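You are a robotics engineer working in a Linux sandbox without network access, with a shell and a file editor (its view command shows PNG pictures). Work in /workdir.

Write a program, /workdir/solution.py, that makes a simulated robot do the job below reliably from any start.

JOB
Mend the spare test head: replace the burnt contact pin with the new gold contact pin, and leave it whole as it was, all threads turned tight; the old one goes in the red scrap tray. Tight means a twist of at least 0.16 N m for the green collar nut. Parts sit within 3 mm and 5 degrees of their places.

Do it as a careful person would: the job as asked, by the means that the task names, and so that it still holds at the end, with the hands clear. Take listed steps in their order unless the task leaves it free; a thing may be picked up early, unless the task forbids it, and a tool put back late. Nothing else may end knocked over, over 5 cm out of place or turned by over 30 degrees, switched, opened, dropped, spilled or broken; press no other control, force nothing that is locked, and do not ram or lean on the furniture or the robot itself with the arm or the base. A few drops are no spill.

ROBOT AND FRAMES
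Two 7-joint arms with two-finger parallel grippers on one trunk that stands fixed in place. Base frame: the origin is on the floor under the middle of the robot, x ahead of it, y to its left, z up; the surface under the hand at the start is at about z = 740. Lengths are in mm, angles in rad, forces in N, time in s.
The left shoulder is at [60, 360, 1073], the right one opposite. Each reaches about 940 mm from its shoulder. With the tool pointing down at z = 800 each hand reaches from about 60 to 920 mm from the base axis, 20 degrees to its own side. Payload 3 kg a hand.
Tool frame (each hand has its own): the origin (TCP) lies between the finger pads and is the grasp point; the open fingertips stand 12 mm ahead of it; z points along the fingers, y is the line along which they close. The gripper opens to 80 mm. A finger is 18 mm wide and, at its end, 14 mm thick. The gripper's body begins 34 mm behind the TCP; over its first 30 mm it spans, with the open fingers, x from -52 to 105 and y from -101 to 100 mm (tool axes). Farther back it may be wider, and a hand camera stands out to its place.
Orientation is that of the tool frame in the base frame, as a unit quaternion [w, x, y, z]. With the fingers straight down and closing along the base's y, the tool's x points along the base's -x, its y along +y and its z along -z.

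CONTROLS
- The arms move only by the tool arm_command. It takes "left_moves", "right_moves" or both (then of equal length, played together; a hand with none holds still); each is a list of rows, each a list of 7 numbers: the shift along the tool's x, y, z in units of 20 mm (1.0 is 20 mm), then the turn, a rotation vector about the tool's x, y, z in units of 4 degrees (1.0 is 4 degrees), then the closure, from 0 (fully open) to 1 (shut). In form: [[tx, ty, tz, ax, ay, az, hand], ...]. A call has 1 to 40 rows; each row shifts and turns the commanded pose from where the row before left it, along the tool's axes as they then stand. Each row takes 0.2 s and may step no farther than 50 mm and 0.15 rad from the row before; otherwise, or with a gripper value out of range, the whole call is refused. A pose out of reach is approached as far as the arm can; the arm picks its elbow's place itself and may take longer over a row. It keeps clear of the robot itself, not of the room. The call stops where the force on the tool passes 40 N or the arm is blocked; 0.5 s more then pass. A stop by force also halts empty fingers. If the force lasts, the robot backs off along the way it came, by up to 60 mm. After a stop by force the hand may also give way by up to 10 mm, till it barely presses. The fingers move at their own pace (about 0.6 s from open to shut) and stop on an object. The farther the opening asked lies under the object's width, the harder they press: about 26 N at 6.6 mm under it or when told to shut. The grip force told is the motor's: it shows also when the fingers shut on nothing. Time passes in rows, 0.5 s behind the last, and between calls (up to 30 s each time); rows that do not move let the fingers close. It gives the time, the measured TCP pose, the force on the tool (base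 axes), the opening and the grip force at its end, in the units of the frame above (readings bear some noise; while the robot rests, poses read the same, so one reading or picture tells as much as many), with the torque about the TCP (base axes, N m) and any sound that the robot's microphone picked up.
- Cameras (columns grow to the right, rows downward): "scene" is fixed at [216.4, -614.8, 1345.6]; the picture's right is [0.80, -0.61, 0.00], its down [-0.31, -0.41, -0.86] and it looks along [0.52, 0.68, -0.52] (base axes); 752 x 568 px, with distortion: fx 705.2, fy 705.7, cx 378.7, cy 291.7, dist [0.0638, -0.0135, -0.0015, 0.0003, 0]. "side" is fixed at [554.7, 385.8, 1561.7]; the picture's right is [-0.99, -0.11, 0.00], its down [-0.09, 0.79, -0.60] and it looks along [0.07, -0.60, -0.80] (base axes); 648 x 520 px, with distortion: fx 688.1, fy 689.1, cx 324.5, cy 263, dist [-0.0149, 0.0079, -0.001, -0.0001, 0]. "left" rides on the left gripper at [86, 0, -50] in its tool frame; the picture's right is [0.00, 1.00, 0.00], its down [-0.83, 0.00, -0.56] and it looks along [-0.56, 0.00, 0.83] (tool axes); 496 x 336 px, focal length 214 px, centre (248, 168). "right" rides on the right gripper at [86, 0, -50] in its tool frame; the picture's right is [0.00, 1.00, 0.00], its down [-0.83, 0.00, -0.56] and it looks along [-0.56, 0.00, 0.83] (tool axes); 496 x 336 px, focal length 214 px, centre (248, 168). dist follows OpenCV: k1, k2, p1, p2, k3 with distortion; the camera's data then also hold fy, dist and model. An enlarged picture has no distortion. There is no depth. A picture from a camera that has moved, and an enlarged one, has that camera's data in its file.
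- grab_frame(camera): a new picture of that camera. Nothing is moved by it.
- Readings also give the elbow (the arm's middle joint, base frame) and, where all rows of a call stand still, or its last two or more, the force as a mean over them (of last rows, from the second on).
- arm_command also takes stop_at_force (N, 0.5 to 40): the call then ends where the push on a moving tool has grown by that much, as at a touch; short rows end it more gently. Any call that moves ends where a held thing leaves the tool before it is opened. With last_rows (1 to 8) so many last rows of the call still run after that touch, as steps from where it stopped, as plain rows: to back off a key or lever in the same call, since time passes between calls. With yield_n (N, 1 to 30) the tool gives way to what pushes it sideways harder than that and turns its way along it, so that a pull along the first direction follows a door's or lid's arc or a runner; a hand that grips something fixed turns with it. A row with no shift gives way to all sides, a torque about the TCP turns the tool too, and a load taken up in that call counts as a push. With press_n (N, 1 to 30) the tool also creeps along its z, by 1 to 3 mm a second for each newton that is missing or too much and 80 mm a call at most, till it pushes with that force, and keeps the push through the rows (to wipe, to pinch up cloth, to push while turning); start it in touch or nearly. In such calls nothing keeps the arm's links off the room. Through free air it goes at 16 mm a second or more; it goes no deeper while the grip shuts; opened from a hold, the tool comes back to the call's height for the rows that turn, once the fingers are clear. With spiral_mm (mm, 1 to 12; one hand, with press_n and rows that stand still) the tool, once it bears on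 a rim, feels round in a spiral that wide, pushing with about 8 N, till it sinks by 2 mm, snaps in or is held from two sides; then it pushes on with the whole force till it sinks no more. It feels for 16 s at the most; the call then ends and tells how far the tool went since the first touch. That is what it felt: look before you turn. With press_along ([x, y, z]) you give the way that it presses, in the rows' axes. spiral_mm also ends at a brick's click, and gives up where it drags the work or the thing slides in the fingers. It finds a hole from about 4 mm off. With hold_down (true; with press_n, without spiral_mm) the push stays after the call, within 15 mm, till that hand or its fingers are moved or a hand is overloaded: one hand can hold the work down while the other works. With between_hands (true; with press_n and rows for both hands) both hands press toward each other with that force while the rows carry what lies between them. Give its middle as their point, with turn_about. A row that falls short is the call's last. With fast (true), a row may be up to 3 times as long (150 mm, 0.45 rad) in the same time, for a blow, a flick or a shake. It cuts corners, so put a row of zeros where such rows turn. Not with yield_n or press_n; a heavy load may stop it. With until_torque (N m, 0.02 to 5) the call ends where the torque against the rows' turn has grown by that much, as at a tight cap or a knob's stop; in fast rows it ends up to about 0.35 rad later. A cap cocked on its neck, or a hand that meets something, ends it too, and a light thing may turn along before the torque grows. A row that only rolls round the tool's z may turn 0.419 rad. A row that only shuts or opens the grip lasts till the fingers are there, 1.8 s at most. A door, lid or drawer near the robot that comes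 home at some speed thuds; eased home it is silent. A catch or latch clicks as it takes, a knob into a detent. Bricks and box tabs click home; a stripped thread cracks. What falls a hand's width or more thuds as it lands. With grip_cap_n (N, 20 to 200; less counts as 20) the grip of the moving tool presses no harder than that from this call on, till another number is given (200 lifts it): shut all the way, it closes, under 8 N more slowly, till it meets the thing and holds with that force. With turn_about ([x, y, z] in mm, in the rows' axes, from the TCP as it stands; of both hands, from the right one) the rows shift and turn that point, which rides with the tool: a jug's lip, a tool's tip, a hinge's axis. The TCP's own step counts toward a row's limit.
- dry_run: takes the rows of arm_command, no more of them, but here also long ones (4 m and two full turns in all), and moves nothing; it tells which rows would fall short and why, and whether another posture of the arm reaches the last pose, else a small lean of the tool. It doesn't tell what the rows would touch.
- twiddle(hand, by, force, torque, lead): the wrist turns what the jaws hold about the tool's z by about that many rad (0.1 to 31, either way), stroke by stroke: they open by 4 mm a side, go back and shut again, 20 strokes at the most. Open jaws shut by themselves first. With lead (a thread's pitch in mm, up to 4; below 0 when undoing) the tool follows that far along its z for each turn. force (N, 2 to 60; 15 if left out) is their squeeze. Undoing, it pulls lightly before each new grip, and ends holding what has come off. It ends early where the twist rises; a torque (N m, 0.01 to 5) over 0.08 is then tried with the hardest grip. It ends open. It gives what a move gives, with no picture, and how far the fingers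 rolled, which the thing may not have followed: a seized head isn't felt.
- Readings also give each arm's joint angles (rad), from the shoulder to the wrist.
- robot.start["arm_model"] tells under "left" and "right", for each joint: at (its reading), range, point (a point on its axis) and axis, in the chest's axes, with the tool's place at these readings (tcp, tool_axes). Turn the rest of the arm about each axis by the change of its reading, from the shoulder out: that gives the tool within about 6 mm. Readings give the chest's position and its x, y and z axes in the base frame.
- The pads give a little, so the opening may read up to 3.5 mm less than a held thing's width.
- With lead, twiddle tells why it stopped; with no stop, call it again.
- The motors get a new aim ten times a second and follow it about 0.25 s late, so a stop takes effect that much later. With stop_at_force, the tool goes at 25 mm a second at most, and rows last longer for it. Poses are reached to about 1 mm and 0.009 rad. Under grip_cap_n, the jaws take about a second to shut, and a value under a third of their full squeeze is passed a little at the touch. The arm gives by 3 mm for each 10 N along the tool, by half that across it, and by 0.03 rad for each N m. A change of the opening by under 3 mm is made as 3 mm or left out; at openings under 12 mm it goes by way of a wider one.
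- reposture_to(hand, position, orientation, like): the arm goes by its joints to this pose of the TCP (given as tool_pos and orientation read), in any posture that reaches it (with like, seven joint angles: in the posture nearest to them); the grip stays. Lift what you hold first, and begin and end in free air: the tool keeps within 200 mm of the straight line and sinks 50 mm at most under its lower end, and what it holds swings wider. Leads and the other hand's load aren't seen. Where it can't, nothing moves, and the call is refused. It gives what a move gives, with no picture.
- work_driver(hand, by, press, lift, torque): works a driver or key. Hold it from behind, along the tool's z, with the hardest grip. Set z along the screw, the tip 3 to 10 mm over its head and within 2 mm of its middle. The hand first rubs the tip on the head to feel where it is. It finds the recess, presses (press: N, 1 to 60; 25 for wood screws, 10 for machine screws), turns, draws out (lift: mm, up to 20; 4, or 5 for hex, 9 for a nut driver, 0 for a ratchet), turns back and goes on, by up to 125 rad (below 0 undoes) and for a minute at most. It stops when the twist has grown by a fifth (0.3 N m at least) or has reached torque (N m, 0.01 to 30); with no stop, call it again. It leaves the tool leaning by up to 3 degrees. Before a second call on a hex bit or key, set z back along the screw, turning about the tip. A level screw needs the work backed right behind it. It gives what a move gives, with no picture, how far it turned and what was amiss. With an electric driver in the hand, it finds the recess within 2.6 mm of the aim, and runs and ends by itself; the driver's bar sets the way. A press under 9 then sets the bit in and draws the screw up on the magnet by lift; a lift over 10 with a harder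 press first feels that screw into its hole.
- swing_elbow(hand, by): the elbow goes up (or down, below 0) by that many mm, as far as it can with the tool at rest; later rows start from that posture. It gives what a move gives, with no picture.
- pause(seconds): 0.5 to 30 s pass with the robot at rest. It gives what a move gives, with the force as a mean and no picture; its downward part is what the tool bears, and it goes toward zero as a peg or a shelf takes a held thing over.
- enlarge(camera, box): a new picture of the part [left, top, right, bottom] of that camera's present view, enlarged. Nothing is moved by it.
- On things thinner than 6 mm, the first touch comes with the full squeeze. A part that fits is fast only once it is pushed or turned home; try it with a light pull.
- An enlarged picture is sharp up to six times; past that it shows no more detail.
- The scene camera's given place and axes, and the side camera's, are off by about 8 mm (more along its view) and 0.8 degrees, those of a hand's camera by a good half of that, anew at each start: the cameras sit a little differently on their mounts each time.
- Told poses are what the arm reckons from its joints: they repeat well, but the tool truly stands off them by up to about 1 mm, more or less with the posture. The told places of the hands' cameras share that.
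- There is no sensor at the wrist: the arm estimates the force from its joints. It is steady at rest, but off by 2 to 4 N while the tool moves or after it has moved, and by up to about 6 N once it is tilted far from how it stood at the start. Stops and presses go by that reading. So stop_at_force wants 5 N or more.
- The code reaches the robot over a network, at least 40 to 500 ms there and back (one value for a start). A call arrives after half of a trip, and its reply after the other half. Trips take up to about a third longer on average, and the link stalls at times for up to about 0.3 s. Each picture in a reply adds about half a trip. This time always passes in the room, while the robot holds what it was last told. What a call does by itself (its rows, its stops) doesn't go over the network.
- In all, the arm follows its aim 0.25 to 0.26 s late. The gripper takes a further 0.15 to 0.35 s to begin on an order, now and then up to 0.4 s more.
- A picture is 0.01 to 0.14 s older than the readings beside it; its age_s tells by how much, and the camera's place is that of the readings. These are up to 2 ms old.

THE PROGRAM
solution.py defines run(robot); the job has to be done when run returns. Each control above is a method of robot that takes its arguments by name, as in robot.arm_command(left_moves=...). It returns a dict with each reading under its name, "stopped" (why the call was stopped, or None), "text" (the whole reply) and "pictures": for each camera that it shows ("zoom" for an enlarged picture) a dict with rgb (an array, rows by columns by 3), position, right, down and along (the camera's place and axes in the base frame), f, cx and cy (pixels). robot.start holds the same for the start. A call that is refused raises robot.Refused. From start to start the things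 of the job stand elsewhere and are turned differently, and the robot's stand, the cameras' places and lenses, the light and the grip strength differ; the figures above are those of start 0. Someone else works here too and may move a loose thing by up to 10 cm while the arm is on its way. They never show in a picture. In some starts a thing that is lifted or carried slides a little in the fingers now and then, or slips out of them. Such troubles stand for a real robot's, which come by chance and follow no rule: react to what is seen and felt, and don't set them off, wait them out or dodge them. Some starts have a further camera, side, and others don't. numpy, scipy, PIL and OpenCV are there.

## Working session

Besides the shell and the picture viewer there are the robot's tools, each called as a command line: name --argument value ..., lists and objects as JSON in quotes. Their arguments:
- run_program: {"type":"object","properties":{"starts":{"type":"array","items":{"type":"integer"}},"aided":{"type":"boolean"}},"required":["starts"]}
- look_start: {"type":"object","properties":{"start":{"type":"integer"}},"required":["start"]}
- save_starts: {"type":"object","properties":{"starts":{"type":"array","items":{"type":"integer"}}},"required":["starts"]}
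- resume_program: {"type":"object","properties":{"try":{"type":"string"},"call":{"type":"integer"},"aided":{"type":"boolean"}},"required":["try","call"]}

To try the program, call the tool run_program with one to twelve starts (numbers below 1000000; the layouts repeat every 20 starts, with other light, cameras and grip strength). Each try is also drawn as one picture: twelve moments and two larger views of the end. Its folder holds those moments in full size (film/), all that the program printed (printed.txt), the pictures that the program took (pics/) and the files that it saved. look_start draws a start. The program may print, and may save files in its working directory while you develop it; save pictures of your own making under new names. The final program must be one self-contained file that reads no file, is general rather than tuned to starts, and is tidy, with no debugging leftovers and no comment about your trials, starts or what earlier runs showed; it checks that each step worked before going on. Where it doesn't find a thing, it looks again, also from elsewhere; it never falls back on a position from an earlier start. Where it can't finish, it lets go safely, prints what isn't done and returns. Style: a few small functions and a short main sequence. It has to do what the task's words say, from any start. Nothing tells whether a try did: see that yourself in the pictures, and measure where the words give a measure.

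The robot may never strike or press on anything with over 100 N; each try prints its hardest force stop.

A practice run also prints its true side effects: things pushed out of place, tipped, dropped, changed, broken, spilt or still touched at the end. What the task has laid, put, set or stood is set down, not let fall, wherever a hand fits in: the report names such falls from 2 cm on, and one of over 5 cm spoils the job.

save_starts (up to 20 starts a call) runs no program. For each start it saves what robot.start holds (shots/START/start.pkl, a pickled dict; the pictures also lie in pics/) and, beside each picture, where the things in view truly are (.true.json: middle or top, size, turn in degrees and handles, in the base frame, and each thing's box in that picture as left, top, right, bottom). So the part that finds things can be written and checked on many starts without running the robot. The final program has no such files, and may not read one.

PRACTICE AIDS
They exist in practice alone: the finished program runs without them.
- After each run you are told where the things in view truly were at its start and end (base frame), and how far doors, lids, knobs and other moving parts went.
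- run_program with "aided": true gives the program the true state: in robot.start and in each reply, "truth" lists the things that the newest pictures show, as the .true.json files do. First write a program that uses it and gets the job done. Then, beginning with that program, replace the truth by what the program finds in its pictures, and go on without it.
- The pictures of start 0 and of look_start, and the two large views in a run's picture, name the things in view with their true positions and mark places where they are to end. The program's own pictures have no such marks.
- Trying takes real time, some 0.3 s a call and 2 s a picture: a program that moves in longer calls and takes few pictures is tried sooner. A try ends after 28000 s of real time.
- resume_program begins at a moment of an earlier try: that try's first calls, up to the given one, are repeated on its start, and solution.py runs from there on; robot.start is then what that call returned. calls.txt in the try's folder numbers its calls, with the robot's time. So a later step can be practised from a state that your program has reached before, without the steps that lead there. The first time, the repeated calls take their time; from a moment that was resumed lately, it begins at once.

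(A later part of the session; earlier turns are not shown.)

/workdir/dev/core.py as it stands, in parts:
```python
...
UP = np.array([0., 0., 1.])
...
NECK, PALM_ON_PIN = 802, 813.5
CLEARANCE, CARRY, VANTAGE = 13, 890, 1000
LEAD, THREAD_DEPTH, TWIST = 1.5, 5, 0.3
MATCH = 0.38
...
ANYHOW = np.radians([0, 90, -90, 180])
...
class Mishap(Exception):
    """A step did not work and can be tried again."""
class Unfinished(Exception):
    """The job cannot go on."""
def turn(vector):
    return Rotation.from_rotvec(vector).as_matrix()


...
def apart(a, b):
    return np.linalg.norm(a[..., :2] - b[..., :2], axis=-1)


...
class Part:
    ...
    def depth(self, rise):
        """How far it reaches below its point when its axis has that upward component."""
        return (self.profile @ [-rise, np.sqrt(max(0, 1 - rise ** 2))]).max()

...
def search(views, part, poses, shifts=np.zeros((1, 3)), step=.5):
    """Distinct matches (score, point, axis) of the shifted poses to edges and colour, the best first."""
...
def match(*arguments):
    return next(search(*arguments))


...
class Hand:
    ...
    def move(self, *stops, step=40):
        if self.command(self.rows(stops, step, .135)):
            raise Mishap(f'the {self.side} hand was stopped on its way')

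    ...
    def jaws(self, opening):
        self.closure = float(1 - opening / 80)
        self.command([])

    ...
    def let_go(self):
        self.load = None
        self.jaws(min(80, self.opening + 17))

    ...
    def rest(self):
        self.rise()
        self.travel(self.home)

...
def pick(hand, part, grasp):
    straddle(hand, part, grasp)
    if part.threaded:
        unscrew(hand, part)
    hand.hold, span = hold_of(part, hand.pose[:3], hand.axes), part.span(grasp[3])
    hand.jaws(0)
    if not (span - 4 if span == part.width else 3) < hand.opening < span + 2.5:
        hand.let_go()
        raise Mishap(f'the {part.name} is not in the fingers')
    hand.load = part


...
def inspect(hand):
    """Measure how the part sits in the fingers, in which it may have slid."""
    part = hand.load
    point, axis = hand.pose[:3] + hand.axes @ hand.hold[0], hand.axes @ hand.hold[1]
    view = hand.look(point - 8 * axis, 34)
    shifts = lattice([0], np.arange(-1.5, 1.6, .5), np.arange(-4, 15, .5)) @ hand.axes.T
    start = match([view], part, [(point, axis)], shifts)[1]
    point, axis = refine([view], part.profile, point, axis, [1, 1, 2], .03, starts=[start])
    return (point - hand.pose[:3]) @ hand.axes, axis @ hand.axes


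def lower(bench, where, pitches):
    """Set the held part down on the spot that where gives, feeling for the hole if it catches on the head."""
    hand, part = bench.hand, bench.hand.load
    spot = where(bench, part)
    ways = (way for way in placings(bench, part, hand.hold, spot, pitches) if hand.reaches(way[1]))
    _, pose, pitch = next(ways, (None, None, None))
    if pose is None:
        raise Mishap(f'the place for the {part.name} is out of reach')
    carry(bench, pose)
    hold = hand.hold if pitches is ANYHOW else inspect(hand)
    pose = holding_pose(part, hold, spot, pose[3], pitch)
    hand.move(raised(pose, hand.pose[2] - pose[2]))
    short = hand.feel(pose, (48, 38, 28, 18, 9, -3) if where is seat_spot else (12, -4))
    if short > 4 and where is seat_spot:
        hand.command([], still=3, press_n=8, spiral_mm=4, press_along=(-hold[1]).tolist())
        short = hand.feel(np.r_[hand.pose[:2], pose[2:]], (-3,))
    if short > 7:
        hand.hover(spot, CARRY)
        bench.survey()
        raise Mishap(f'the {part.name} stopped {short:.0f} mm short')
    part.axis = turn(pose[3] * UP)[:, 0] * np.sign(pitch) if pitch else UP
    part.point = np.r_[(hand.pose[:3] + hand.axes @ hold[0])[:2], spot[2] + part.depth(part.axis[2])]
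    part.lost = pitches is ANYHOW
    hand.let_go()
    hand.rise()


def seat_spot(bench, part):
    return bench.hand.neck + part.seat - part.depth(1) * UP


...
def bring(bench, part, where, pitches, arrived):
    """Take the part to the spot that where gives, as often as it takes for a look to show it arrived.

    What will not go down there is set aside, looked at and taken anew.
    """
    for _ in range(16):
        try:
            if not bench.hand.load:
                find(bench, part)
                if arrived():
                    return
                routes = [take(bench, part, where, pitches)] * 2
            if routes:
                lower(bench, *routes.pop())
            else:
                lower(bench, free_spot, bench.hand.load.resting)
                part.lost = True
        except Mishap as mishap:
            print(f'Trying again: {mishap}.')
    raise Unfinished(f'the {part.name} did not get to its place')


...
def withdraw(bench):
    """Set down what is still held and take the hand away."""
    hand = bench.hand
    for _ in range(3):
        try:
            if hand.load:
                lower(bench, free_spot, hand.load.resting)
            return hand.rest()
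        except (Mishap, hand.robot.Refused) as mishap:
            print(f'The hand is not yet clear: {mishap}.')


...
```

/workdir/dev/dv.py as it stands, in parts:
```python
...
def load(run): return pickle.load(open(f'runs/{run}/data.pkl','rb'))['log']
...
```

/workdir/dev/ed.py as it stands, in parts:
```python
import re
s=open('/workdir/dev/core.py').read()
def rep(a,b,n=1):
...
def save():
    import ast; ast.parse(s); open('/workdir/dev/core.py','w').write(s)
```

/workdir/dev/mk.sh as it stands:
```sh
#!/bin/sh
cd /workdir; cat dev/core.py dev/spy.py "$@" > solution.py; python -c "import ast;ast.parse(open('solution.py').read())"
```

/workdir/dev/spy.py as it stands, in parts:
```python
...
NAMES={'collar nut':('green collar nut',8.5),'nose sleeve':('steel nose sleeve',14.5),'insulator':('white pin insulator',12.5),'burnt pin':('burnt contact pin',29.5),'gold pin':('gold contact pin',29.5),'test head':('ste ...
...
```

run_program --starts '[6,7,8,9,10,11]' --aided true

```text
start 6: the program ran to its end; ended at 407 s after 157 calls; force stops 0; side effects: none; picture: runs/030_start6/film.png
truly, at the start (base frame, mm): gold contact pin middle [769.0, 120.0, 775.0], turned -72.0 degrees; steel nose sleeve middle [750.0, -60.0, 817.0], turned -90.0 degrees; green collar nut middle [750.0, -60.0, 803.0], turned -90.0 degrees; burnt contact pin middle [750.0, -60.0, 817.0], turned -90.0 degrees; red scrap tray top [760.0, -280.0, 744.0], turned -90.0 degrees; red scrap tray middle [760.0, -280.0, 752.0], turned -90.0 degrees; spare pin block middle [763.0, 141.0, 750.0], turned -72.0 degrees
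truly, at the end (base frame, mm): gold contact pin middle [769.0, 120.0, 775.0], turned -72.0 degrees; white pin insulator middle [639.0, 6.0, 753.0], turned -89.0 degrees; steel nose sleeve middle [659.0, -159.0, 755.0], turned -90.0 degrees; green collar nut middle [644.0, -74.0, 749.0], turned 89.0 degrees; burnt contact pin middle [736.0, -305.0, 750.0], turned -151.0 degrees; red scrap tray top [760.0, -280.0, 744.0], turned -90.0 degrees
3 748.5] tilt 0.0 | err [-0.2 -1.3 -0.5] true tilt 0
 246.9 #33 confirm nose sleeve: True [0.57] mid [750.3 -60.8 816.5] tilt 0.0 | err [ 0.3 -0.8 -0.5] true tilt 0
 246.9 #34 plan nose sleeve: right grasp [750.3 -60.8 819.5] [0. 0.] touch 0 spot [ 660. -160.  740.] n 1 lee 0 dry 3
 251.4 #35 confirm nose sleeve: True [0.58] mid [749.8 -61.2 816.5] tilt 0.0 | err [-0.2 -1.2 -0.5] true tilt 0
 262.3 #35 pick nose sleeve: w 24.7 hold [0.2 0.5 0.9]
 269.1 #36 inspect nose sleeve: [0.65] hold [-0.8 -0.5  1.4] axis [ -0.1   0.  -57.3] mid [ 661.1 -161.4  790.1] tilt 0.2 | err [ 1.1 -1.4 -0.9] true tilt 0
 283.5 #36 lower nose sleeve: [ 659.7 -159.8  757.5] tool [-0.  -0.5]
 285.2 #37 confirm nose sleeve: True [0.68] mid [ 659.2 -159.8  754.5] tilt 0.0 | err [ 0.2 -0.8 -0.5] true tilt 0
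 288.3 #39 confirm insulator: True [0.72] mid [750.1 -62.1 814.5] tilt 0.0 | err [ 0.1 -1.1 -0.5] true tilt 0
 288.3 #40 plan insulator: right grasp [750.1 -62.1 818. ] [0. 0.] touch 0 spot [640.   4. 740.] n 1 lee 0 dry 5
 293.4 #41 confirm insulator: True [0.69] mid [750.2 -62.  814.5] tilt 0.0 | err [ 0.2 -1.  -0.5] true tilt 0
 304.0 #41 pick insulator: w 18.5 hold [-0.2 -0.1 -1. ]
 310.6 #42 inspect insulator: [0.56] hold [-0.5 -0.6  0.1] axis [  0.   -0.5 -57.3] mid [639.8   2.7 788.2] tilt 0.4 | err [ 0.8 -1.3 -0.8] true tilt 0
 325.1 #42 lower insulator: [639.9   4.7 756. ] tool [-0.3  0.2]
 333.1 #43 confirm insulator: True [0.92] mid [639.3   4.6 752.5] tilt 0.0 | err [ 0.3 -1.4 -0.5] true tilt 0
 342.0 #45 confirm burnt pin: True [0.8] mid [750.1 -61.  817.5] tilt 0.0 | err [ 0.1 -1.   0.5] true tilt 0
 342.0 #46 plan burnt pin: right grasp [750.1 -61.  818. ] [ 0. 30.] touch 0 spot [ 762. -278.  744.] n 4 lee 0 dry 7
 347.7 #47 confirm burnt pin: True [0.81] mid [750.7 -61.8 817.5] tilt 0.0 | err [ 0.7 -1.8  0.5] true tilt 0
 358.3 #47 pick burnt pin: w 10.9 hold [-0.2 -0.4  0.4]
  DROP burnt pin at [ -19.8 -233.   798.2] [-60.  -24.6]
Trying again: the burnt pin slipped out of the fingers.
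 383.5 #50 changes burnt pin: [ -18. -239.]*6 [ -34. -219.] [  -2. -259.]*19 [ 34. -15.] [30. 17.] [-106.  -19.]
 394.5 #53 scan burnt pin: [ 732. -300.  750.] cpu 7 -> 0.73 mid [ 735.9 -305.2  749.8] tilt 90.2 | err [-0.1 -0.2 -0.2] true tilt 90 0.41/88 0.29/70 0.26/126
 394.5 #53 seek burnt pin: mid [ 735.9 -305.2  749.8] tilt 90.2 | err [-0.1 -0.2 -0.2] true tilt 90
Stopped: END OF TEST. Not done: fit the gold pin, fit the insulator, fit the nose sleeve, tighten the collar nut.

start 7: the program ran to its end; ended at 378 s after 158 calls; force stops 0; side effects: none; picture: runs/030_start7/film.png
truly, at the start (base frame, mm): gold contact pin middle [605.0, 168.0, 775.0], turned -102.0 degrees; steel nose sleeve middle [700.0, 40.0, 817.0], turned -90.0 degrees; green collar nut middle [700.0, 40.0, 803.0], turned -90.0 degrees; burnt contact pin middle [700.0, 40.0, 817.0], turned -90.0 degrees; red scrap tray top [710.0, -180.0, 744.0], turned -90.0 degrees; red scrap tray middle [710.0, -180.0, 752.0], turned -90.0 degrees; leaflet middle [906.0, -143.0, 873.0], turned -81.0 degrees; spare pin block middle [609.0, 189.0, 750.0], turned -102.0 degrees
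truly, at the end (base frame, mm): gold contact pin middle [605.0, 168.0, 775.0], turned -102.0 degrees; white pin insulator middle [553.0, 95.0, 753.0], turned -92.0 degrees; steel nose sleeve middle [605.0, -58.0, 755.0], turned -91.0 degrees; green collar nut middle [597.0, 26.0, 749.0], turned 75.0 degrees; burnt contact pin middle [721.0, -226.0, 750.0], turned -88.0 degrees; red scrap tray top [710.0, -180.0, 744.0], turned -90.0 degrees
[596.1  27.5 748.5] tilt 0.0 | err [-0.9  1.5 -0.5] true tilt 0
 230.3 #33 confirm nose sleeve: True [0.55] mid [698.8  41.8 816.5] tilt 0.0 | err [-1.2  0.8 -0.5] true tilt 0
 230.3 #34 plan nose sleeve: right grasp [698.8  41.8 819.5] [0. 0.] touch 0 spot [604. -56. 740.] n 1 lee 0 dry 3
 234.0 #35 confirm nose sleeve: True [0.53] mid [698.5  41.9 816.5] tilt 0.0 | err [-1.5  0.9 -0.5] true tilt 0
 244.1 #35 pick nose sleeve: w 24.8 hold [-0.6 -0.3  0.6]
 250.5 #36 inspect nose sleeve: [0.69] hold [-1.2  1.1  1.4] axis [ -0.1   0.4 -57.3] mid [605.1 -54.8 790.8] tilt 0.4 | err [-0.9  1.2 -0.2] true tilt 0
 264.0 #36 lower nose sleeve: [603.8 -56.7 757.5] tool [-0.3  0.5]
 265.6 #37 confirm nose sleeve: True [0.68] mid [604.4 -56.8 754.5] tilt 0.0 | err [-0.6  1.2 -0.5] true tilt 0
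 267.9 #39 confirm insulator: True [0.6] mid [699.2  41.5 814.5] tilt 0.0 | err [-0.8  1.5 -0.5] true tilt 0
 267.9 #40 plan insulator: right grasp [699.2  41.5 818. ] [0. 0.] touch 0 spot [552.  96. 740.] n 1 lee 0 dry 5
 272.2 #41 confirm insulator: True [0.59] mid [699.3  41.6 814.5] tilt 0.0 | err [-0.7  1.6 -0.5] true tilt 0
 282.1 #41 pick insulator: w 18.6 hold [-0.4  0.6 -0.2]
 288.9 #42 inspect insulator: [0.57] hold [-0.6  1.1  0.4] axis [ -0.1   0.6 -57.3] mid [552.2  96.1 788.5] tilt 0.8 | err [-0.8  1.1 -0.5] true tilt 1
 302.7 #42 lower insulator: [552.4  96.5 756. ] tool [ 0.  -0.1]
 309.9 #43 confirm insulator: True [0.87] mid [553.6  95.5 752.5] tilt 0.0 | err [ 0.6  0.5 -0.5] true tilt 0
 317.6 #45 confirm burnt pin: True [0.8] mid [698.9  41.4 817.5] tilt 0.0 | err [-1.1  1.4  0.5] true tilt 0
 317.6 #46 plan burnt pin: right grasp [698.9  41.4 818. ] [ 0. 30.] touch 0 spot [ 708. -178.  744.] n 4 lee 0 dry 7
 322.4 #47 confirm burnt pin: True [0.78] mid [697.4  41.2 817.5] tilt 0.0 | err [-2.6  1.2  0.5] true tilt 0
 332.3 #47 pick burnt pin: w 11.1 hold [-0.6 -0.3  0.3]
  DROP burnt pin at [  19.  -267.2  797.2] [ -0.1 -25.4]
Trying again: the burnt pin slipped out of the fingers.
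 356.7 #50 changes burnt pin: [  13. -265.]*9 [ -11. -257.] [  41. -265.]*19 [33. 15.] [ 33. -17.] [   5. -237.]
 366.6 #53 scan burnt pin: [ 712. -224.  750.] cpu 7 -> 0.70 mid [ 719.8 -224.7  751.5] tilt 89.6 | err [-1.2  1.3  1.5] true tilt 90 0.38/92 0.37/77 0.26/83
 366.6 #53 seek burnt pin: mid [ 719.8 -224.7  751.5] tilt 89.6 | err [-1.2  1.3  1.5] true tilt 90
Stopped: END OF TEST. Not done: fit the gold pin, fit the insulator, fit the nose sleeve, tighten the collar nut.

start 8: the program ran to its end; ended at 402 s after 163 calls; force stops 0; side effects: none; picture: runs/030_start8/film.png
truly, at the start (base frame, mm): gold contact pin middle [541.0, 311.0, 775.0], turned -114.0 degrees; steel nose sleeve middle [600.0, 90.0, 817.0], turned -90.0 degrees; green collar nut middle [600.0, 90.0, 803.0], turned -90.0 degrees; burnt contact pin middle [600.0, 90.0, 817.0], turned -90.0 degrees; red scrap tray top [610.0, -130.0, 744.0], turned -90.0 degrees; red scrap tray middle [610.0, -130.0, 752.0], turned -90.0 degrees; leaflet middle [835.0, -86.0, 873.0], turned -74.0 degrees; spare pin block middle [550.0, 331.0, 750.0], turned -114.0 degrees
truly, at the end (base frame, mm): gold contact pin middle [541.0, 311.0, 775.0], turned -114.0 degrees; white pin insulator middle [453.0, 72.0, 753.0], turned -89.0 degrees; steel nose sleeve middle [493.0, 135.0, 755.0], turned -89.0 degrees; green collar nut middle [533.0, 65.0, 749.0], turned 155.0 degrees; burnt contact pin middle [614.0, -87.0, 750.0], turned -90.0 degrees; red scrap tray top [610.0, -130.0, 744.0], turned -90.0 degrees; spare pin block middle [550.0, 331.0, 750.0], turned -114.0 degrees
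nut: mid [531.6  65.4 748.7] tilt 0.0 | err [-1.4  0.4 -0.3] true tilt 0
 252.4 #37 confirm nose sleeve: True [0.65] mid [599.3  90.8 816.5] tilt 0.0 | err [-0.7  0.8 -0.5] true tilt 0
 252.4 #38 plan nose sleeve: right grasp [599.3  90.8 819.5] [0. 0.] touch 0 spot [492. 136. 740.] n 1 lee 0 dry 3
 256.3 #39 confirm nose sleeve: True [0.61] mid [599.5  91.  816.5] tilt 0.0 | err [-0.5  1.  -0.5] true tilt 0
 266.7 #39 pick nose sleeve: w 24.8 hold [ 0.4 -0.2  0.4]
 272.9 #40 inspect nose sleeve: [0.67] hold [0.2 0.5 0.4] axis [ -0.3  -0.  -57.3] mid [491.1 136.2 790.6] tilt 0.1 | err [-0.9  1.2 -0.4] true tilt 0
 286.9 #40 lower nose sleeve: [492.8 136.6 757.5] tool [0.3 0.8]
 294.2 #41 confirm nose sleeve: True [0.68] mid [492.1 135.7 754.5] tilt 0.0 | err [-0.9  0.7 -0.5] true tilt 0
 302.0 #43 confirm insulator: True [0.71] mid [599.4  91.1 814.5] tilt 0.0 | err [-0.6  1.1 -0.5] true tilt 0
 302.0 #44 plan insulator: right grasp [599.4  91.1 818. ] [0. 0.] touch 0 spot [452.  72. 740.] n 1 lee 0 dry 5
 306.5 #45 confirm insulator: True [0.75] mid [599.4  91.  814.5] tilt 0.0 | err [-0.6  1.  -0.5] true tilt 0
 316.7 #45 pick insulator: w 18.5 hold [ 0.1 -0.5  0.1]
 323.6 #46 inspect insulator: [0.54] hold [-0.1  0.3  7. ] axis [ -0.    0.6 -57.3] mid [451.8  73.1 782.8] tilt 0.9 | err [-0.2  0.1 -0.2] true tilt 1
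 337.0 #46 lower insulator: [452.6  72.3 756. ] tool [-0.2  0. ]
 338.7 #47 confirm insulator: True [0.87] mid [452.6  72.4 752.5] tilt 0.0 | err [-0.4  0.4 -0.5] true tilt 0
 341.2 #49 confirm burnt pin: True [0.79] mid [599.4  91.3 817.5] tilt 0.0 | err [-0.6  0.3 -0.5] true tilt 1
 341.2 #50 plan burnt pin: right grasp [599.4  91.3 818. ] [ 0. 30.] touch 0 spot [ 609.2 -131.8  744. ] n 4 lee 0 dry 7
 346.3 #51 confirm burnt pin: True [0.84] mid [599.   91.  817.5] tilt 0.0 | err [-1.  -0.  -0.5] true tilt 1
 356.9 #51 pick burnt pin: w 10.9 hold [-0.4 -0.  -0.8]
  DROP burnt pin at [  -6.2 -177.9  796.9] [  0.2 -25.3]
Trying again: the burnt pin slipped out of the fingers.
 379.4 #54 changes burnt pin: [   5. -175.]*10 [  33. -175.]*18 [ -19. -167.] [ 33. -15.] [29. 17.] [-67. -27.]
 389.6 #57 scan burnt pin: [604. -84. 750.] cpu 7 -> 0.77 mid [612.7 -86.6 750.5] tilt 90.1 | err [-1.3  0.4  0.5] true tilt 90 0.41/82 0.35/82 0.33/116
 389.6 #57 seek burnt pin: mid [612.7 -86.6 750.5] tilt 90.1 | err [-1.3  0.4  0.5] true tilt 90
Stopped: END OF TEST. Not done: fit the gold pin, fit the insulator, fit the nose sleeve, tighten the collar nut.

start 9: the program ran to its end; ended at 420 s after 174 calls; force stops 0; side effects: none; picture: runs/030_start9/film.png
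truly, at the start (base frame, mm): gold contact pin middle [806.0, 114.0, 775.0], turned -63.0 degrees; steel nose sleeve middle [650.0, -60.0, 817.0], turned -90.0 degrees; green collar nut middle [650.0, -60.0, 803.0], turned -90.0 degrees; burnt contact pin middle [650.0, -60.0, 817.0], turned -90.0 degrees; red scrap tray top [660.0, -280.0, 744.0], turned -90.0 degrees; red scrap tray middle [660.0, -280.0, 752.0], turned -90.0 degrees; spare pin block middle [796.0, 133.0, 750.0], turned -63.0 degrees
truly, at the end (base frame, mm): gold contact pin middle [806.0, 114.0, 775.0], turned -63.0 degrees; white pin insulator middle [540.0, 4.0, 753.0], turned -90.0 degrees; steel nose sleeve middle [556.0, -164.0, 755.0], turned -96.0 degrees; green collar nut middle [545.0, -76.0, 749.0], turned 81.0 degrees; burnt contact pin middle [676.0, -231.0, 750.0], turned -90.0 degrees; red scrap tray top [660.0, -280.0, 744.0], turned -90.0 degrees
: w 24.8 hold [0.1 0.  0.5]
 272.2 #39 inspect nose sleeve: [0.59] hold [-0.6  0.4  0.7] axis [ -0.2  -0.3 -57.3] mid [ 556.5 -159.7  790.2] tilt 0.3 | err [-0.5  0.3  0.2] true tilt 0
      stop 275.5 from [ 555.  -160.6  793.9] of 13 [554.9, -160.1, 781.6] F [-0.3, 0.0, 0.9] w 0.0 stopped in row 7 (right hand): the held thing left the tool; the commanded pose is now the 
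Trying again: the nose sleeve slipped out of the fingers.
 288.7 #42 changes nose sleeve: [ -97. -100.]*6 [ 31. -16.] [31. 16.] [ -89. -124.]*20 [-105.  -16.] [-105.  -76.]
 298.7 #45 scan nose sleeve: [ 552. -160.  750.] cpu 9 -> 0.70 mid [ 554. -163.  754.] tilt 0.0 | err [-2.  1. -1.] true tilt 0 0.33/180 0.22/91 0.20/88
 298.7 #45 seek nose sleeve: mid [ 554. -163.  754.] tilt 0.0 | err [-2.  1. -1.] true tilt 0
 311.8 #47 confirm insulator: True [0.73] mid [649.3 -59.4 814.5] tilt 0.0 | err [-0.7  0.6 -0.5] true tilt 0
 311.8 #48 plan insulator: right grasp [649.3 -59.4 818. ] [0. 0.] touch 0 spot [540.   4. 740.] n 1 lee 0 dry 5
 316.0 #49 confirm insulator: True [0.72] mid [649.6 -59.3 814.5] tilt 0.0 | err [-0.4  0.7 -0.5] true tilt 0
 325.8 #49 pick insulator: w 18.5 hold [0.2 0.1 0.3]
 332.3 #50 inspect insulator: [0.56] hold [-0.   0.2  0.5] axis [ -0.4   0.1 -57.3] mid [540.2   4.  788.6] tilt 0.5 | err [-0.8 -0.  -0.4] true tilt 0
 346.3 #50 lower insulator: [539.8   4.2 756. ] tool [-0.5  0.3]
 353.5 #51 confirm insulator: True [0.9] mid [540.2   4.7 752.5] tilt 0.0 | err [ 0.2  0.7 -0.5] true tilt 0
 361.3 #53 confirm burnt pin: True [0.81] mid [648.5 -59.4 817.5] tilt 0.0 | err [-1.5  0.6  0.5] true tilt 0
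 361.3 #54 plan burnt pin: right grasp [648.5 -59.4 818. ] [ 0. 30.] touch 0 spot [ 660. -276.  744.] n 4 lee 0 dry 7
 366.3 #55 confirm burnt pin: True [0.83] mid [648.9 -59.6 817.5] tilt 0.0 | err [-1.1  0.4  0.5] true tilt 0
 376.3 #55 pick burnt pin: w 10.9 hold [-0.7  0.8  0.2]
  DROP burnt pin at [  20.7 -171.6  798.8] [ -0.1 -25. ]
Trying again: the burnt pin slipped out of the fingers.
 398.5 #58 changes burnt pin: [  19. -168.]*9 [  47. -168.]*20 [  -9. -168.] [ 31. -16.] [31. 16.] [-105.  -16.]
 408.6 #61 scan burnt pin: [ 668. -228.  750.] cpu 7 -> 0.67 mid [ 674.5 -230.1  749.3] tilt 91.1 | err [-1.5  0.9 -0.7] true tilt 90 0.41/90 0.30/91 0.29/89
 408.6 #61 seek burnt pin: mid [ 674.5 -230.1  749.3] tilt 91.1 | err [-1.5  0.9 -0.7] true tilt 90
Stopped: END OF TEST. Not done: fit the gold pin, fit the insulator, fit the nose sleeve, tighten the collar nut.

start 10: the program ran to its end; ended at 375 s after 158 calls; force stops 0; side effects: none; picture: runs/030_start10/film.png
truly, at the start (base frame, mm): gold contact pin middle [530.0, 156.0, 775.0], turned -128.0 degrees; steel nose sleeve middle [600.0, -60.0, 817.0], turned -90.0 degrees; green collar nut middle [600.0, -60.0, 803.0], turned -90.0 degrees; burnt contact pin middle [600.0, -60.0, 817.0], turned -90.0 degrees; red scrap tray top [610.0, -280.0, 744.0], turned -90.0 degrees; red scrap tray middle [610.0, -280.0, 752.0], turned -90.0 degrees; spare pin block middle [544.0, 173.0, 750.0], turned -128.0 degrees; leaflet middle [803.0, -287.0, 873.0], turned -95.0 degrees
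truly, at the end (base frame, mm): gold contact pin middle [530.0, 156.0, 775.0], turned -128.0 degrees; white pin insulator middle [492.0, 4.0, 753.0], turned -93.0 degrees; steel nose sleeve middle [509.0, -160.0, 755.0], turned -91.0 degrees; green collar nut middle [496.0, -76.0, 749.0], turned 89.0 degrees; burnt contact pin middle [598.0, -228.0, 750.0], turned -90.0 degrees; red scrap tray top [610.0, -280.0, 744.0], turned -90.0 degrees; red scrap tray middle [610.0, -280.0, 752.0], turned -90.0 degrees
 -75.9 748.5] tilt 0.0 | err [ 0.1  0.1 -0.5] true tilt 0
 230.1 #33 confirm nose sleeve: True [0.6] mid [599.4 -58.3 816.5] tilt 0.0 | err [-0.6  0.7 -0.5] true tilt 0
 230.1 #34 plan nose sleeve: right grasp [599.4 -58.3 819.5] [0. 0.] touch 0 spot [ 508. -160.  740.] n 1 lee 0 dry 3
 233.8 #35 confirm nose sleeve: True [0.57] mid [599.1 -58.4 816.5] tilt 0.0 | err [-0.9  0.6 -0.5] true tilt 0
 244.1 #35 pick nose sleeve: w 24.7 hold [ 0.1  0.2 -0.1]
 250.8 #36 inspect nose sleeve: [0.64] hold [-0.4  0.7  0.3] axis [ -0.1  -0.3 -57.3] mid [ 507.6 -158.8  791. ] tilt 0.4 | err [-0.4  0.2 -1. ] true tilt 0
 264.3 #36 lower nose sleeve: [ 508.5 -159.6  757.5] tool [0.3 0. ]
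 265.9 #37 confirm nose sleeve: True [0.72] mid [ 508.4 -160.   754.5] tilt 0.0 | err [-0.6 -0.  -0.5] true tilt 0
 268.2 #39 confirm insulator: True [0.73] mid [599.2 -58.8 814.5] tilt 0.0 | err [-0.8  0.2 -0.5] true tilt 0
 268.2 #40 plan insulator: right grasp [599.2 -58.8 818. ] [0. 0.] touch 0 spot [492.   4. 740.] n 1 lee 0 dry 5
 272.3 #41 confirm insulator: True [0.74] mid [599.4 -59.  814.5] tilt 0.0 | err [-0.6 -0.  -0.5] true tilt 0
 282.4 #41 pick insulator: w 18.5 hold [0.6 0.3 0.3]
 288.9 #42 inspect insulator: [0.59] hold [-0.   0.4  0.6] axis [ -0.1  -0.2 -57.3] mid [491.1   3.8 789.1] tilt 0.6 | err [0.1 0.8 0.1] true tilt 1
 302.6 #42 lower insulator: [492.    4.2 756. ] tool [-0.1  0.1]
 309.7 #43 confirm insulator: True [0.88] mid [491.1   4.6 752.5] tilt 0.0 | err [-0.9  0.6 -0.5] true tilt 0
 317.5 #45 confirm burnt pin: True [0.81] mid [599.2 -59.6 817.5] tilt 0.0 | err [-0.8  0.4  0.5] true tilt 0
 317.5 #46 plan burnt pin: right grasp [599.2 -59.6 818. ] [ 0. 30.] touch 0 spot [ 607.8 -276.6  744. ] n 4 lee 0 dry 7
 322.3 #47 confirm burnt pin: True [0.79] mid [599.4 -59.3 817.5] tilt 0.0 | err [-0.6  0.7  0.5] true tilt 0
 332.2 #47 pick burnt pin: w 10.9 hold [0.3 0.9 0.4]
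  DROP burnt pin at [   1.9 -168.7  798.7] [ -0.1 -25.3]
Trying again: the burnt pin slipped out of the fingers.
 353.8 #50 changes burnt pin: [  -7. -168.]*6 [  17. -160.]*20 [33. 16.] [ 33. -16.] [ -31. -160.] [-103.  -16.]
 363.7 #53 scan burnt pin: [ 592. -228.  750.] cpu 7 -> 0.63 mid [ 597.3 -227.5  750.5] tilt 90.4 | err [-0.7  0.5  0.5] true tilt 90 0.32/114 0.27/80 0.26/69
 363.7 #53 seek burnt pin: mid [ 597.3 -227.5  750.5] tilt 90.4 | err [-0.7  0.5  0.5] true tilt 90
Stopped: END OF TEST. Not done: fit the gold pin, fit the insulator, fit the nose sleeve, tighten the collar nut.

start 11: the program ran to its end; ended at 454 s after 173 calls; force stops 0; side effects: none; picture: runs/030_start11/film.png
truly, at the start (base frame, mm): gold contact pin middle [529.0, 319.0, 775.0], turned -120.0 degrees; steel nose sleeve middle [550.0, 90.0, 817.0], turned -90.0 degrees; green collar nut middle [550.0, 90.0, 803.0], turned -90.0 degrees; burnt contact pin middle [550.0, 90.0, 817.0], turned -90.0 degrees; red scrap tray top [560.0, -130.0, 744.0], turned -90.0 degrees; leaflet middle [777.0, -142.0, 873.0], turned -86.0 degrees; red scrap tray middle [560.0, -130.0, 752.0], turned -90.0 degrees; spare pin block middle [540.0, 338.0, 750.0], turned -120.0 degrees
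truly, at the end (base frame, mm): gold contact pin middle [529.0, 319.0, 775.0], turned -120.0 degrees; white pin insulator middle [445.0, 157.0, 753.0], turned -93.0 degrees; steel nose sleeve middle [504.0, -4.0, 754.0], turned -86.0 degrees; green collar nut middle [443.0, 77.0, 749.0], turned 75.0 degrees; burnt contact pin middle [571.0, -168.0, 750.0], turned -89.0 degrees; red scrap tray top [560.0, -130.0, 744.0], turned -90.0 degrees; spare pin block middle [540.0, 338.0, 750.0], turned -120.0 degrees
eeve: [0.2] hold [-1.5  0.5  1.9] axis [  2.1   0.6 -57.3] mid [457.6  -7.3 789.1] tilt 2.0 | err [-5.4  0.7 17.1] true tilt 40
Trying again: the nose sleeve stopped 22 mm short.
      stop 290.1 from [456.   -7.7 890.2] of 11 [455.8, -8.1, 851.7] F [-0.1, -1.1, -0.9] w 0.0 stopped in row 4 (right hand): the held thing left the tool; the commanded pose is now the 
Trying again: the nose sleeve slipped out of the fingers.
 303.0 #40 changes nose sleeve: [-46. -86.]*8 [ -54. -110.]*18 [ 30. -18.] [30. 18.] [ -26. -102.]*22 [-66. -70.]
 314.4 #43 scan nose sleeve: [504.   4. 750.] cpu 10 -> 0.57 mid [504.1  -4.4 753.6] tilt 94.5 | err [ 0.1 -0.4 -0.4] true tilt 95 0.29/81 0.24/166 0.23/0
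 314.4 #43 seek nose sleeve: mid [504.1  -4.4 753.6] tilt 94.5 | err [ 0.1 -0.4 -0.4] true tilt 95
 328.8 #45 confirm insulator: True [0.65] mid [550.6  90.1 814.5] tilt 0.0 | err [ 0.6  0.1 -0.5] true tilt 0
 328.8 #46 plan insulator: right grasp [550.6  90.1 818. ] [0. 0.] touch 0 spot [444. 156. 740.] n 1 lee 0 dry 6
 334.1 #47 confirm insulator: True [0.67] mid [550.4  90.1 814.5] tilt 0.0 | err [ 0.4  0.1 -0.5] true tilt 0
 345.3 #47 pick insulator: w 18.7 hold [-0.1 -0.5  0.5]
 352.2 #48 inspect insulator: [0.59] hold [-0.2  0.2  0.6] axis [  0.    0.4 -57.3] mid [443.5 156.7 788.7] tilt 0.4 | err [ 0.5 -0.3 -0.3] true tilt 1
 367.5 #48 lower insulator: [445.  156.6 756. ] tool [ 0.  -0.3]
 374.9 #49 confirm insulator: True [0.88] mid [444.4 157.6 752.5] tilt 0.0 | err [-0.6  0.6 -0.5] true tilt 0
 383.7 #51 confirm burnt pin: True [0.81] mid [550.5  89.9 817.5] tilt 0.0 | err [ 0.5 -0.1  0.5] true tilt 0
 383.7 #52 plan burnt pin: right grasp [550.5  89.9 818. ] [ 0. 30.] touch 0 spot [ 559.8 -126.6  744. ] n 4 lee 0 dry 8
 390.3 #53 confirm burnt pin: True [0.82] mid [550.2  90.4 817.5] tilt 0.0 | err [0.2 0.4 0.5] true tilt 0
 401.7 #53 pick burnt pin: w 11.0 hold [ 0.4 -0.3  0.4]
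  DROP burnt pin at [  17.2 -259.3  796.9] [  0.2 -25. ]
Trying again: the burnt pin slipped out of the fingers.
 428.0 #56 changes burnt pin: [  10. -258.]*11 [  38. -258.]*17 [ -10. -242.] [ 30. -18.] [30. 18.] [-62. -70.]
 439.6 #59 scan burnt pin: [ 560. -168.  750.] cpu 8 -> 0.77 mid [ 571.5 -168.5  750. ] tilt 90.1 | err [ 0.5 -0.5  0. ] true tilt 90 0.43/85 0.39/91 0.28/85
 439.6 #59 seek burnt pin: mid [ 571.5 -168.5  750. ] tilt 90.1 | err [ 0.5 -0.5  0. ] true tilt 90
Stopped: END OF TEST. Not done: fit the gold pin, fit the insulator, fit the nose sleeve, tighten the collar nut.
```

```bash
cd /workdir; grep -n -E "sleeve|stop " runs/030_start11/printed.txt | cut -c1-250 | head -20; cat dev/pick.py; python dev/pick.py 640 30s11:34-37
```

```text
17: 254.1 #33 confirm nose sleeve: True [0.55] mid [550.2  89.8 816.5] tilt 0.0 | err [ 0.2 -0.2 -0.5] true tilt 0
18: 254.1 #34 plan nose sleeve: right grasp [550.2  89.8 819.5] [0. 0.] touch 0 spot [456.  -8. 740.] n 1 lee 0 dry 3
19: 259.3 #35 confirm nose sleeve: True [0.64] mid [550.5  89.8 816.5] tilt 0.0 | err [ 0.5 -0.2 -0.5] true tilt 0
20: 270.5 #35 pick nose sleeve: w 24.9 hold [-0.2  0.6 -0. ]
21: 277.6 #36 inspect nose sleeve: [0.2] hold [-1.5  0.5  1.9] axis [  2.1   0.6 -57.3] mid [457.6  -7.3 789.1] tilt 2.0 | err [-5.4  0.7 17.1] true tilt 40
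22:Trying again: the nose sleeve stopped 22 mm short.
23:      stop 290.1 from [456.   -7.7 890.2] of 11 [455.8, -8.1, 851.7] F [-0.1, -1.1, -0.9] w 0.0 stopped in row 4 (right hand): the held thing left the tool; the commanded pose is now the 
24:Trying again: the nose sleeve slipped out of the fingers.
25: 303.0 #40 changes nose sleeve: [-46. -86.]*8 [ -54. -110.]*18 [ 30. -18.] [30. 18.] [ -26. -102.]*22 [-66. -70.]
26: 314.4 #43 scan nose sleeve: [504.   4. 750.] cpu 10 -> 0.57 mid [504.1  -4.4 753.6] tilt 94.5 | err [ 0.1 -0.4 -0.4] true tilt 95 0.29/81 0.24/166 0.23/0
27: 314.4 #43 seek nose sleeve: mid [504.1  -4.4 753.6] tilt 94.5 | err [ 0.1 -0.4 -0.4] true tilt 95
44:Stopped: END OF TEST. Not done: fit the gold pin, fit the insulator, fit the nose sleeve, tighten the collar nut.
import sys,pickle,cv2,numpy as np,glob
# usage: pick.py w 018s5:43,44 018s7:1-3
w=int(sys.argv[1]); t=[]
for a in sys.argv[2:]:
    r,ids=a.split(':'); n,s=r.split('s'); L=pickle.load(open(f'runs/{int(n):03d}_start{s}/data.pkl','rb'))['log']; I=[]
    for x in ids.split(','):
        if '-' in x: i,j=x.split('-'); I+=range(int(i),int(j)+1)
        else: I.append(int(x))
    for i in I:
        d=L[i]; im=cv2.resize(d['pic']['rgb'],(w,w*336//496),interpolation=cv2.INTER_AREA); cv2.putText(im,f"{r} {i} {d['side'][0]} {d['tag']}",(2,12),0,0.45,(255,255,0),1); t.append(im)
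cols=min(len(t),1984//w)
while len(t)%cols: t.append(t[0]*0)
cv2.imwrite('/tmp/a.png',np.vstack([np.hstack(t[k:k+cols]) for k in range(0,len(t),cols)])[...,::-1])
```

View /tmp/a.png

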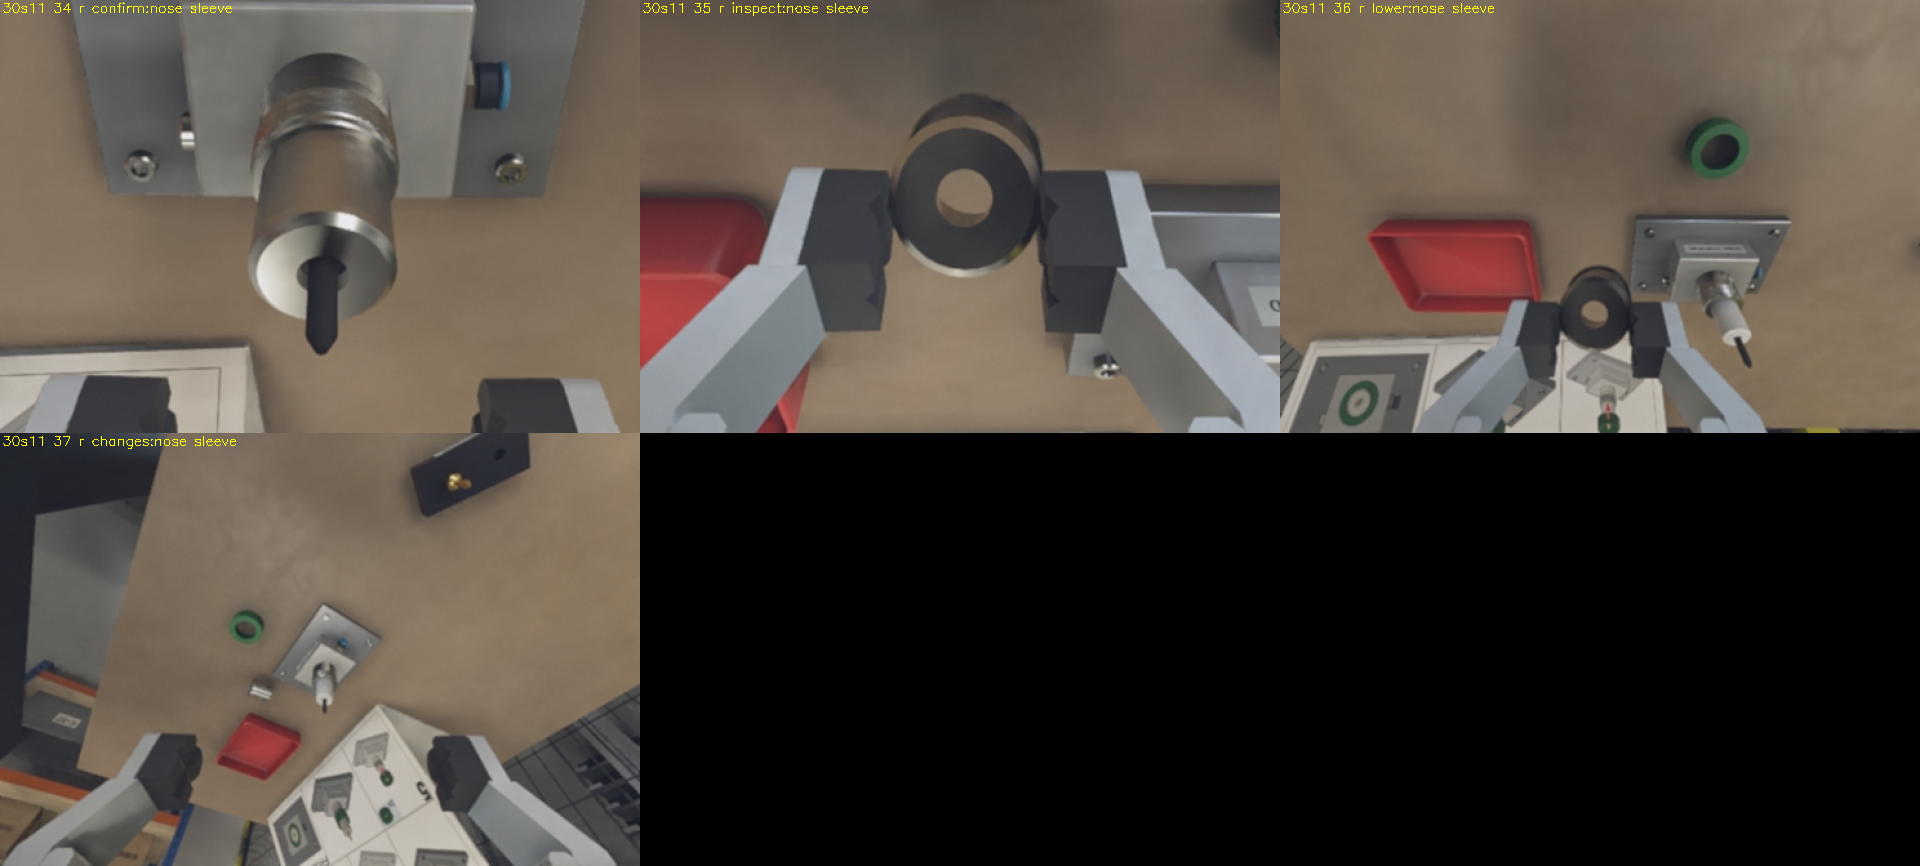

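```bash
cd /workdir; grep -h " inspect " runs/02[2-9]_start*/printed.txt runs/030*/printed.txt | python -c "
import sys,re,collections,numpy as np
D=collections.defaultdict(list)
for l in sys.stdin:
    m=re.search(r'inspect ([a-z ]+): \[([\d.]+)',l)
    D[m[1]].append(float(m[2]))
    if float(m[2])<.4: print(l.strip()[:200])
for k,v in D.items(): print(k,len(v),np.percentile(v,[0,5,25,50]))
"; cat dev/dv.py | head -40
```

```text
1061.2 #144 inspect insulator: [0.39] hold [-2.7 -0.4  8.9] axis [-49.2   0.3 -29.4] mid [391.6 133.2 836.2] tilt 1.9 | err [-0.4 -0.8  0.2] true tilt 176
416.8 #60 inspect insulator: [0.23] hold [-0.5  0.5 14.3] axis [  1.1  -3.3 -57.2] mid [420.6 128.7 774.9] tilt 3.6 | err [-0.4 -0.3  3.9] true tilt 6
500.6 #70 inspect burnt pin: [0.16] hold [ 5.6  1.  14.7] axis [-55.3   9.8 -11.4] mid [494.4 149.3 784.6] tilt 55.7 | err [-5.6  1.3 -7.4] true tilt 48
670.5 #93 inspect gold pin: [0.37] hold [-8.3  0.4  7.8] axis [-39.9  -0.1 -41.1] mid [601.9  90.1 844.8] tilt 0.4 | err [-0.1  0.1 -0.2] true tilt 1
277.6 #36 inspect nose sleeve: [0.2] hold [-1.5  0.5  1.9] axis [  2.1   0.6 -57.3] mid [457.6  -7.3 789.1] tilt 2.0 | err [-5.4  0.7 17.1] true tilt 40
collar nut 57 [0.59  0.694 0.75  0.77 ]
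nose sleeve 61 [0.2  0.58 0.63 0.67]
burnt pin 28 [0.16   0.5805 0.6175 0.64  ]
gold pin 31 [0.37  0.41  0.485 0.52 ]
insulator 66 [0.23   0.415  0.5325 0.57  ]
import sys,pickle,time; sys.path.insert(0,'dev')
from core import *
np.set_printoptions(precision=2,suppress=True,linewidth=200)
def parts():
    return {p.name:p for p in (Part('test head', GREEN, HEAD),Part('collar nut', GREEN, NUT, grip=15.5, seat=THREAD_DEPTH - 8),Part('nose sleeve', STEEL, SLEEVE, grip=17.5),Part('insulator', WHITE, INSULATOR, grip=16),Part('burnt pin', SOOT, PIN, grip=30, seat=-14),Part('gold pin', GOLD, PIN, grip=30, seat=-14))}
PARTS=parts()
def load(run): return pickle.load(open(f'runs/{run}/data.pkl','rb'))['log']
def view(d): return View(d['pic'],d['mount'].copy(),d['tint'])
def draw(v,prof,point,axis,k=1,im=None,text=''):
    im=cv2.resize(v.picture['rgb'],None,fx=k,fy=k,interpolation=cv2.INTER_CUBIC) if im is None else im
    if prof is not None:
        P,T,_=outline(prof,point,axis,v.eye,1.5)
        for p in (v.project(P)+.5)*k-.5: cv2.circle(im,tuple((p*16).astype(int).tolist()),12,(255,0,255),-1,cv2.LINE_AA,4)
    if text: cv2.putText(im,text,(2,12),0,0.45,(255,255,0),1)
    return im
def tile(t,cols,path='/tmp/a.png',w=None):
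    t=[cv2.resize(i,(w,w*i.shape[0]//i.shape[1]),interpolation=cv2.INTER_AREA) if w else i for i in t]
    while len(t)%cols: t.append(t[0]*0)
    cv2.imwrite(path,np.vstack([np.hstack(t[k:k+cols]) for k in range(0,len(t),cols)])[...,::-1])
def agree(v,p,point,axis,step,k=3,crop=60):
    e=v.edges(max(.5,.5*step*v.scale(point))); rim,t=outline(p.shape(axis),point,axis,v.eye,min(2,2*step))[:2]
    x,y=v.normals(rim,t).T; px=v.project(rim); a=(sample(e,px[None])[0]*np.c_[x*x-y*y,2*x*y]).sum(1)
    im=cv2.resize(v.picture['rgb'],None,fx=k,fy=k,interpolation=cv2.INTER_CUBIC)
    for q,s in zip((px+.5)*k,a): cv2.circle(im,tuple(q.astype(int).tolist()),2,(int(255*min(1,1-s)),int(255*max(0,min(1,1+s))),0) if s<.5 else (0,255,255),-1)
    c=(px.mean(0)*k).astype(int); r=int(crop*v.scale(point)*k/1.5); im=cv2.getRectSubPix(im,(2*r,2*r),tuple(c.tolist())); im=cv2.resize(im,(496,496))
    cv2.putText(im,'%.2f'%a.mean(),(2,14),0,0.5,(255,255,0),1); return im
```

```bash
cd /workdir; python - <<'EOF'
import sys
sys.path.insert(0,'/workdir/dev'); import ed; from ed import *
rep('''    start = match([view], part, [(point, axis)], shifts)[1]
''','''    score, start, _ = match([view], part, [(point, axis)], shifts)
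    if score < .7 * MATCH:
        part.lost, hand.hold = True, (hand.hold[0] + [0, 0, SAG], hand.hold[1])
        raise Mishap(f'the {part.name} hangs askew in the fingers')
''')
rep("CLEARANCE, CARRY, VANTAGE = 13, 890, 1000","CLEARANCE, SAG, CARRY, VANTAGE = 13, 15, 890, 1000")
rep('''    hold = hand.hold if pitches is ANYHOW else inspect(hand)
''','''    part.lost |= pitches is ANYHOW
    hold, doubt = (hand.hold, SAG) if part.lost else (inspect(hand), 0)
''')
rep("else (12, -4))","else (12, -4 - doubt))")
rep("    if short > 7:\n","    if short > 7 + doubt:\n")
rep("    part.lost = pitches is ANYHOW\n    hand.let_go()","    hand.let_go()")
rep('''def seat_spot(bench, part):''','''def set_aside(bench):
    """Put the held part down on the table as it comes, to be looked for again."""
    bench.hand.load.lost = True
    lower(bench, free_spot, bench.hand.load.resting)


def seat_spot(bench, part):''')
rep('''            if routes:
                lower(bench, *routes.pop())
            else:
                lower(bench, free_spot, bench.hand.load.resting)
                part.lost = True
''','''            if routes and not bench.hand.load.lost:
                lower(bench, *routes.pop())
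            else:
                set_aside(bench)
''')
rep('''                lower(bench, free_spot, hand.load.resting)
            return hand.rest()''','''                set_aside(bench)
            return hand.rest()''')
save()
EOF
diff dev/core_v4.py dev/core.py
cat > dev/tip.py <<'EOF'

# ======================= take parts with the very fingertips, unknown to the program =======================
import os
RNG=np.random.default_rng(int.from_bytes(os.urandom(3),'big')); DONE={}
_pick=pick
def pick(hand,part,grasp):
    _pick(hand,part,grasp); key=(part.name,apart(hand.pose,hand.neck)<20)
    if key not in DONE and part.axis[2]==1 and RNG.random()<.45:
        DONE[key]=1
        top=part.point[2]+(2 if part.is_pin else part.depth(-1)-1)
        hand.load=None; hand.jaws(part.width+8)
        to=hand.pose.copy(); to[2]=top+12-RNG.uniform(2,5); to[:2]+=turn(to[3]*UP)[:2,0]*RNG.uniform(-8,8)
        print('  TIP',part.name,(to-hand.pose)[:3]); hand.move(to,step=4); hand.jaws(0); hand.load=part
_scan=scan
def scan(bench,part,*a):
    t=TRUTH.get(NAMES[part.name][0])
    if t and t['centre'][2]<700: raise Unfinished('ON THE FLOOR')
    return _scan(bench,part,*a)
EOF
sh dev/mk.sh dev/tip.py
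```

```text
19c19
< CLEARANCE, CARRY, VANTAGE = 13, 890, 1000
---
> CLEARANCE, SAG, CARRY, VANTAGE = 13, 15, 890, 1000
738c738,741
<     start = match([view], part, [(point, axis)], shifts)[1]
---
>     score, start, _ = match([view], part, [(point, axis)], shifts)
>     if score < .7 * MATCH:
>         part.lost, hand.hold = True, (hand.hold[0] + [0, 0, SAG], hand.hold[1])
>         raise Mishap(f'the {part.name} hangs askew in the fingers')
752c755,756
<     hold = hand.hold if pitches is ANYHOW else inspect(hand)
---
>     part.lost |= pitches is ANYHOW
>     hold, doubt = (hand.hold, SAG) if part.lost else (inspect(hand), 0)
755c759
<     short = hand.feel(pose, (48, 38, 28, 18, 9, -3) if where is seat_spot else (12, -4))
---
>     short = hand.feel(pose, (48, 38, 28, 18, 9, -3) if where is seat_spot else (12, -4 - doubt))
759c763
<     if short > 7:
---
>     if short > 7 + doubt:
765d768
<     part.lost = pitches is ANYHOW
769a773,778
> def set_aside(bench):
>     """Put the held part down on the table as it comes, to be looked for again."""
>     bench.hand.load.lost = True
>     lower(bench, free_spot, bench.hand.load.resting)
> 
> 
803c812
<             if routes:
---
>             if routes and not bench.hand.load.lost:
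806,807c815
<                 lower(bench, free_spot, bench.hand.load.resting)
<                 part.lost = True
---
>                 set_aside(bench)
819c827
<         return pin.point[2] < TRAY_RIM and bench.room(RED)[bench.index(pin.point)] > 10
---
>         return pin.point[2] < TRAY_FLOOR + 10 and bench.room(RED)[bench.index(pin.point)] > 10
858c866
<                 lower(bench, free_spot, hand.load.resting)
---
>                 set_aside(bench)
```

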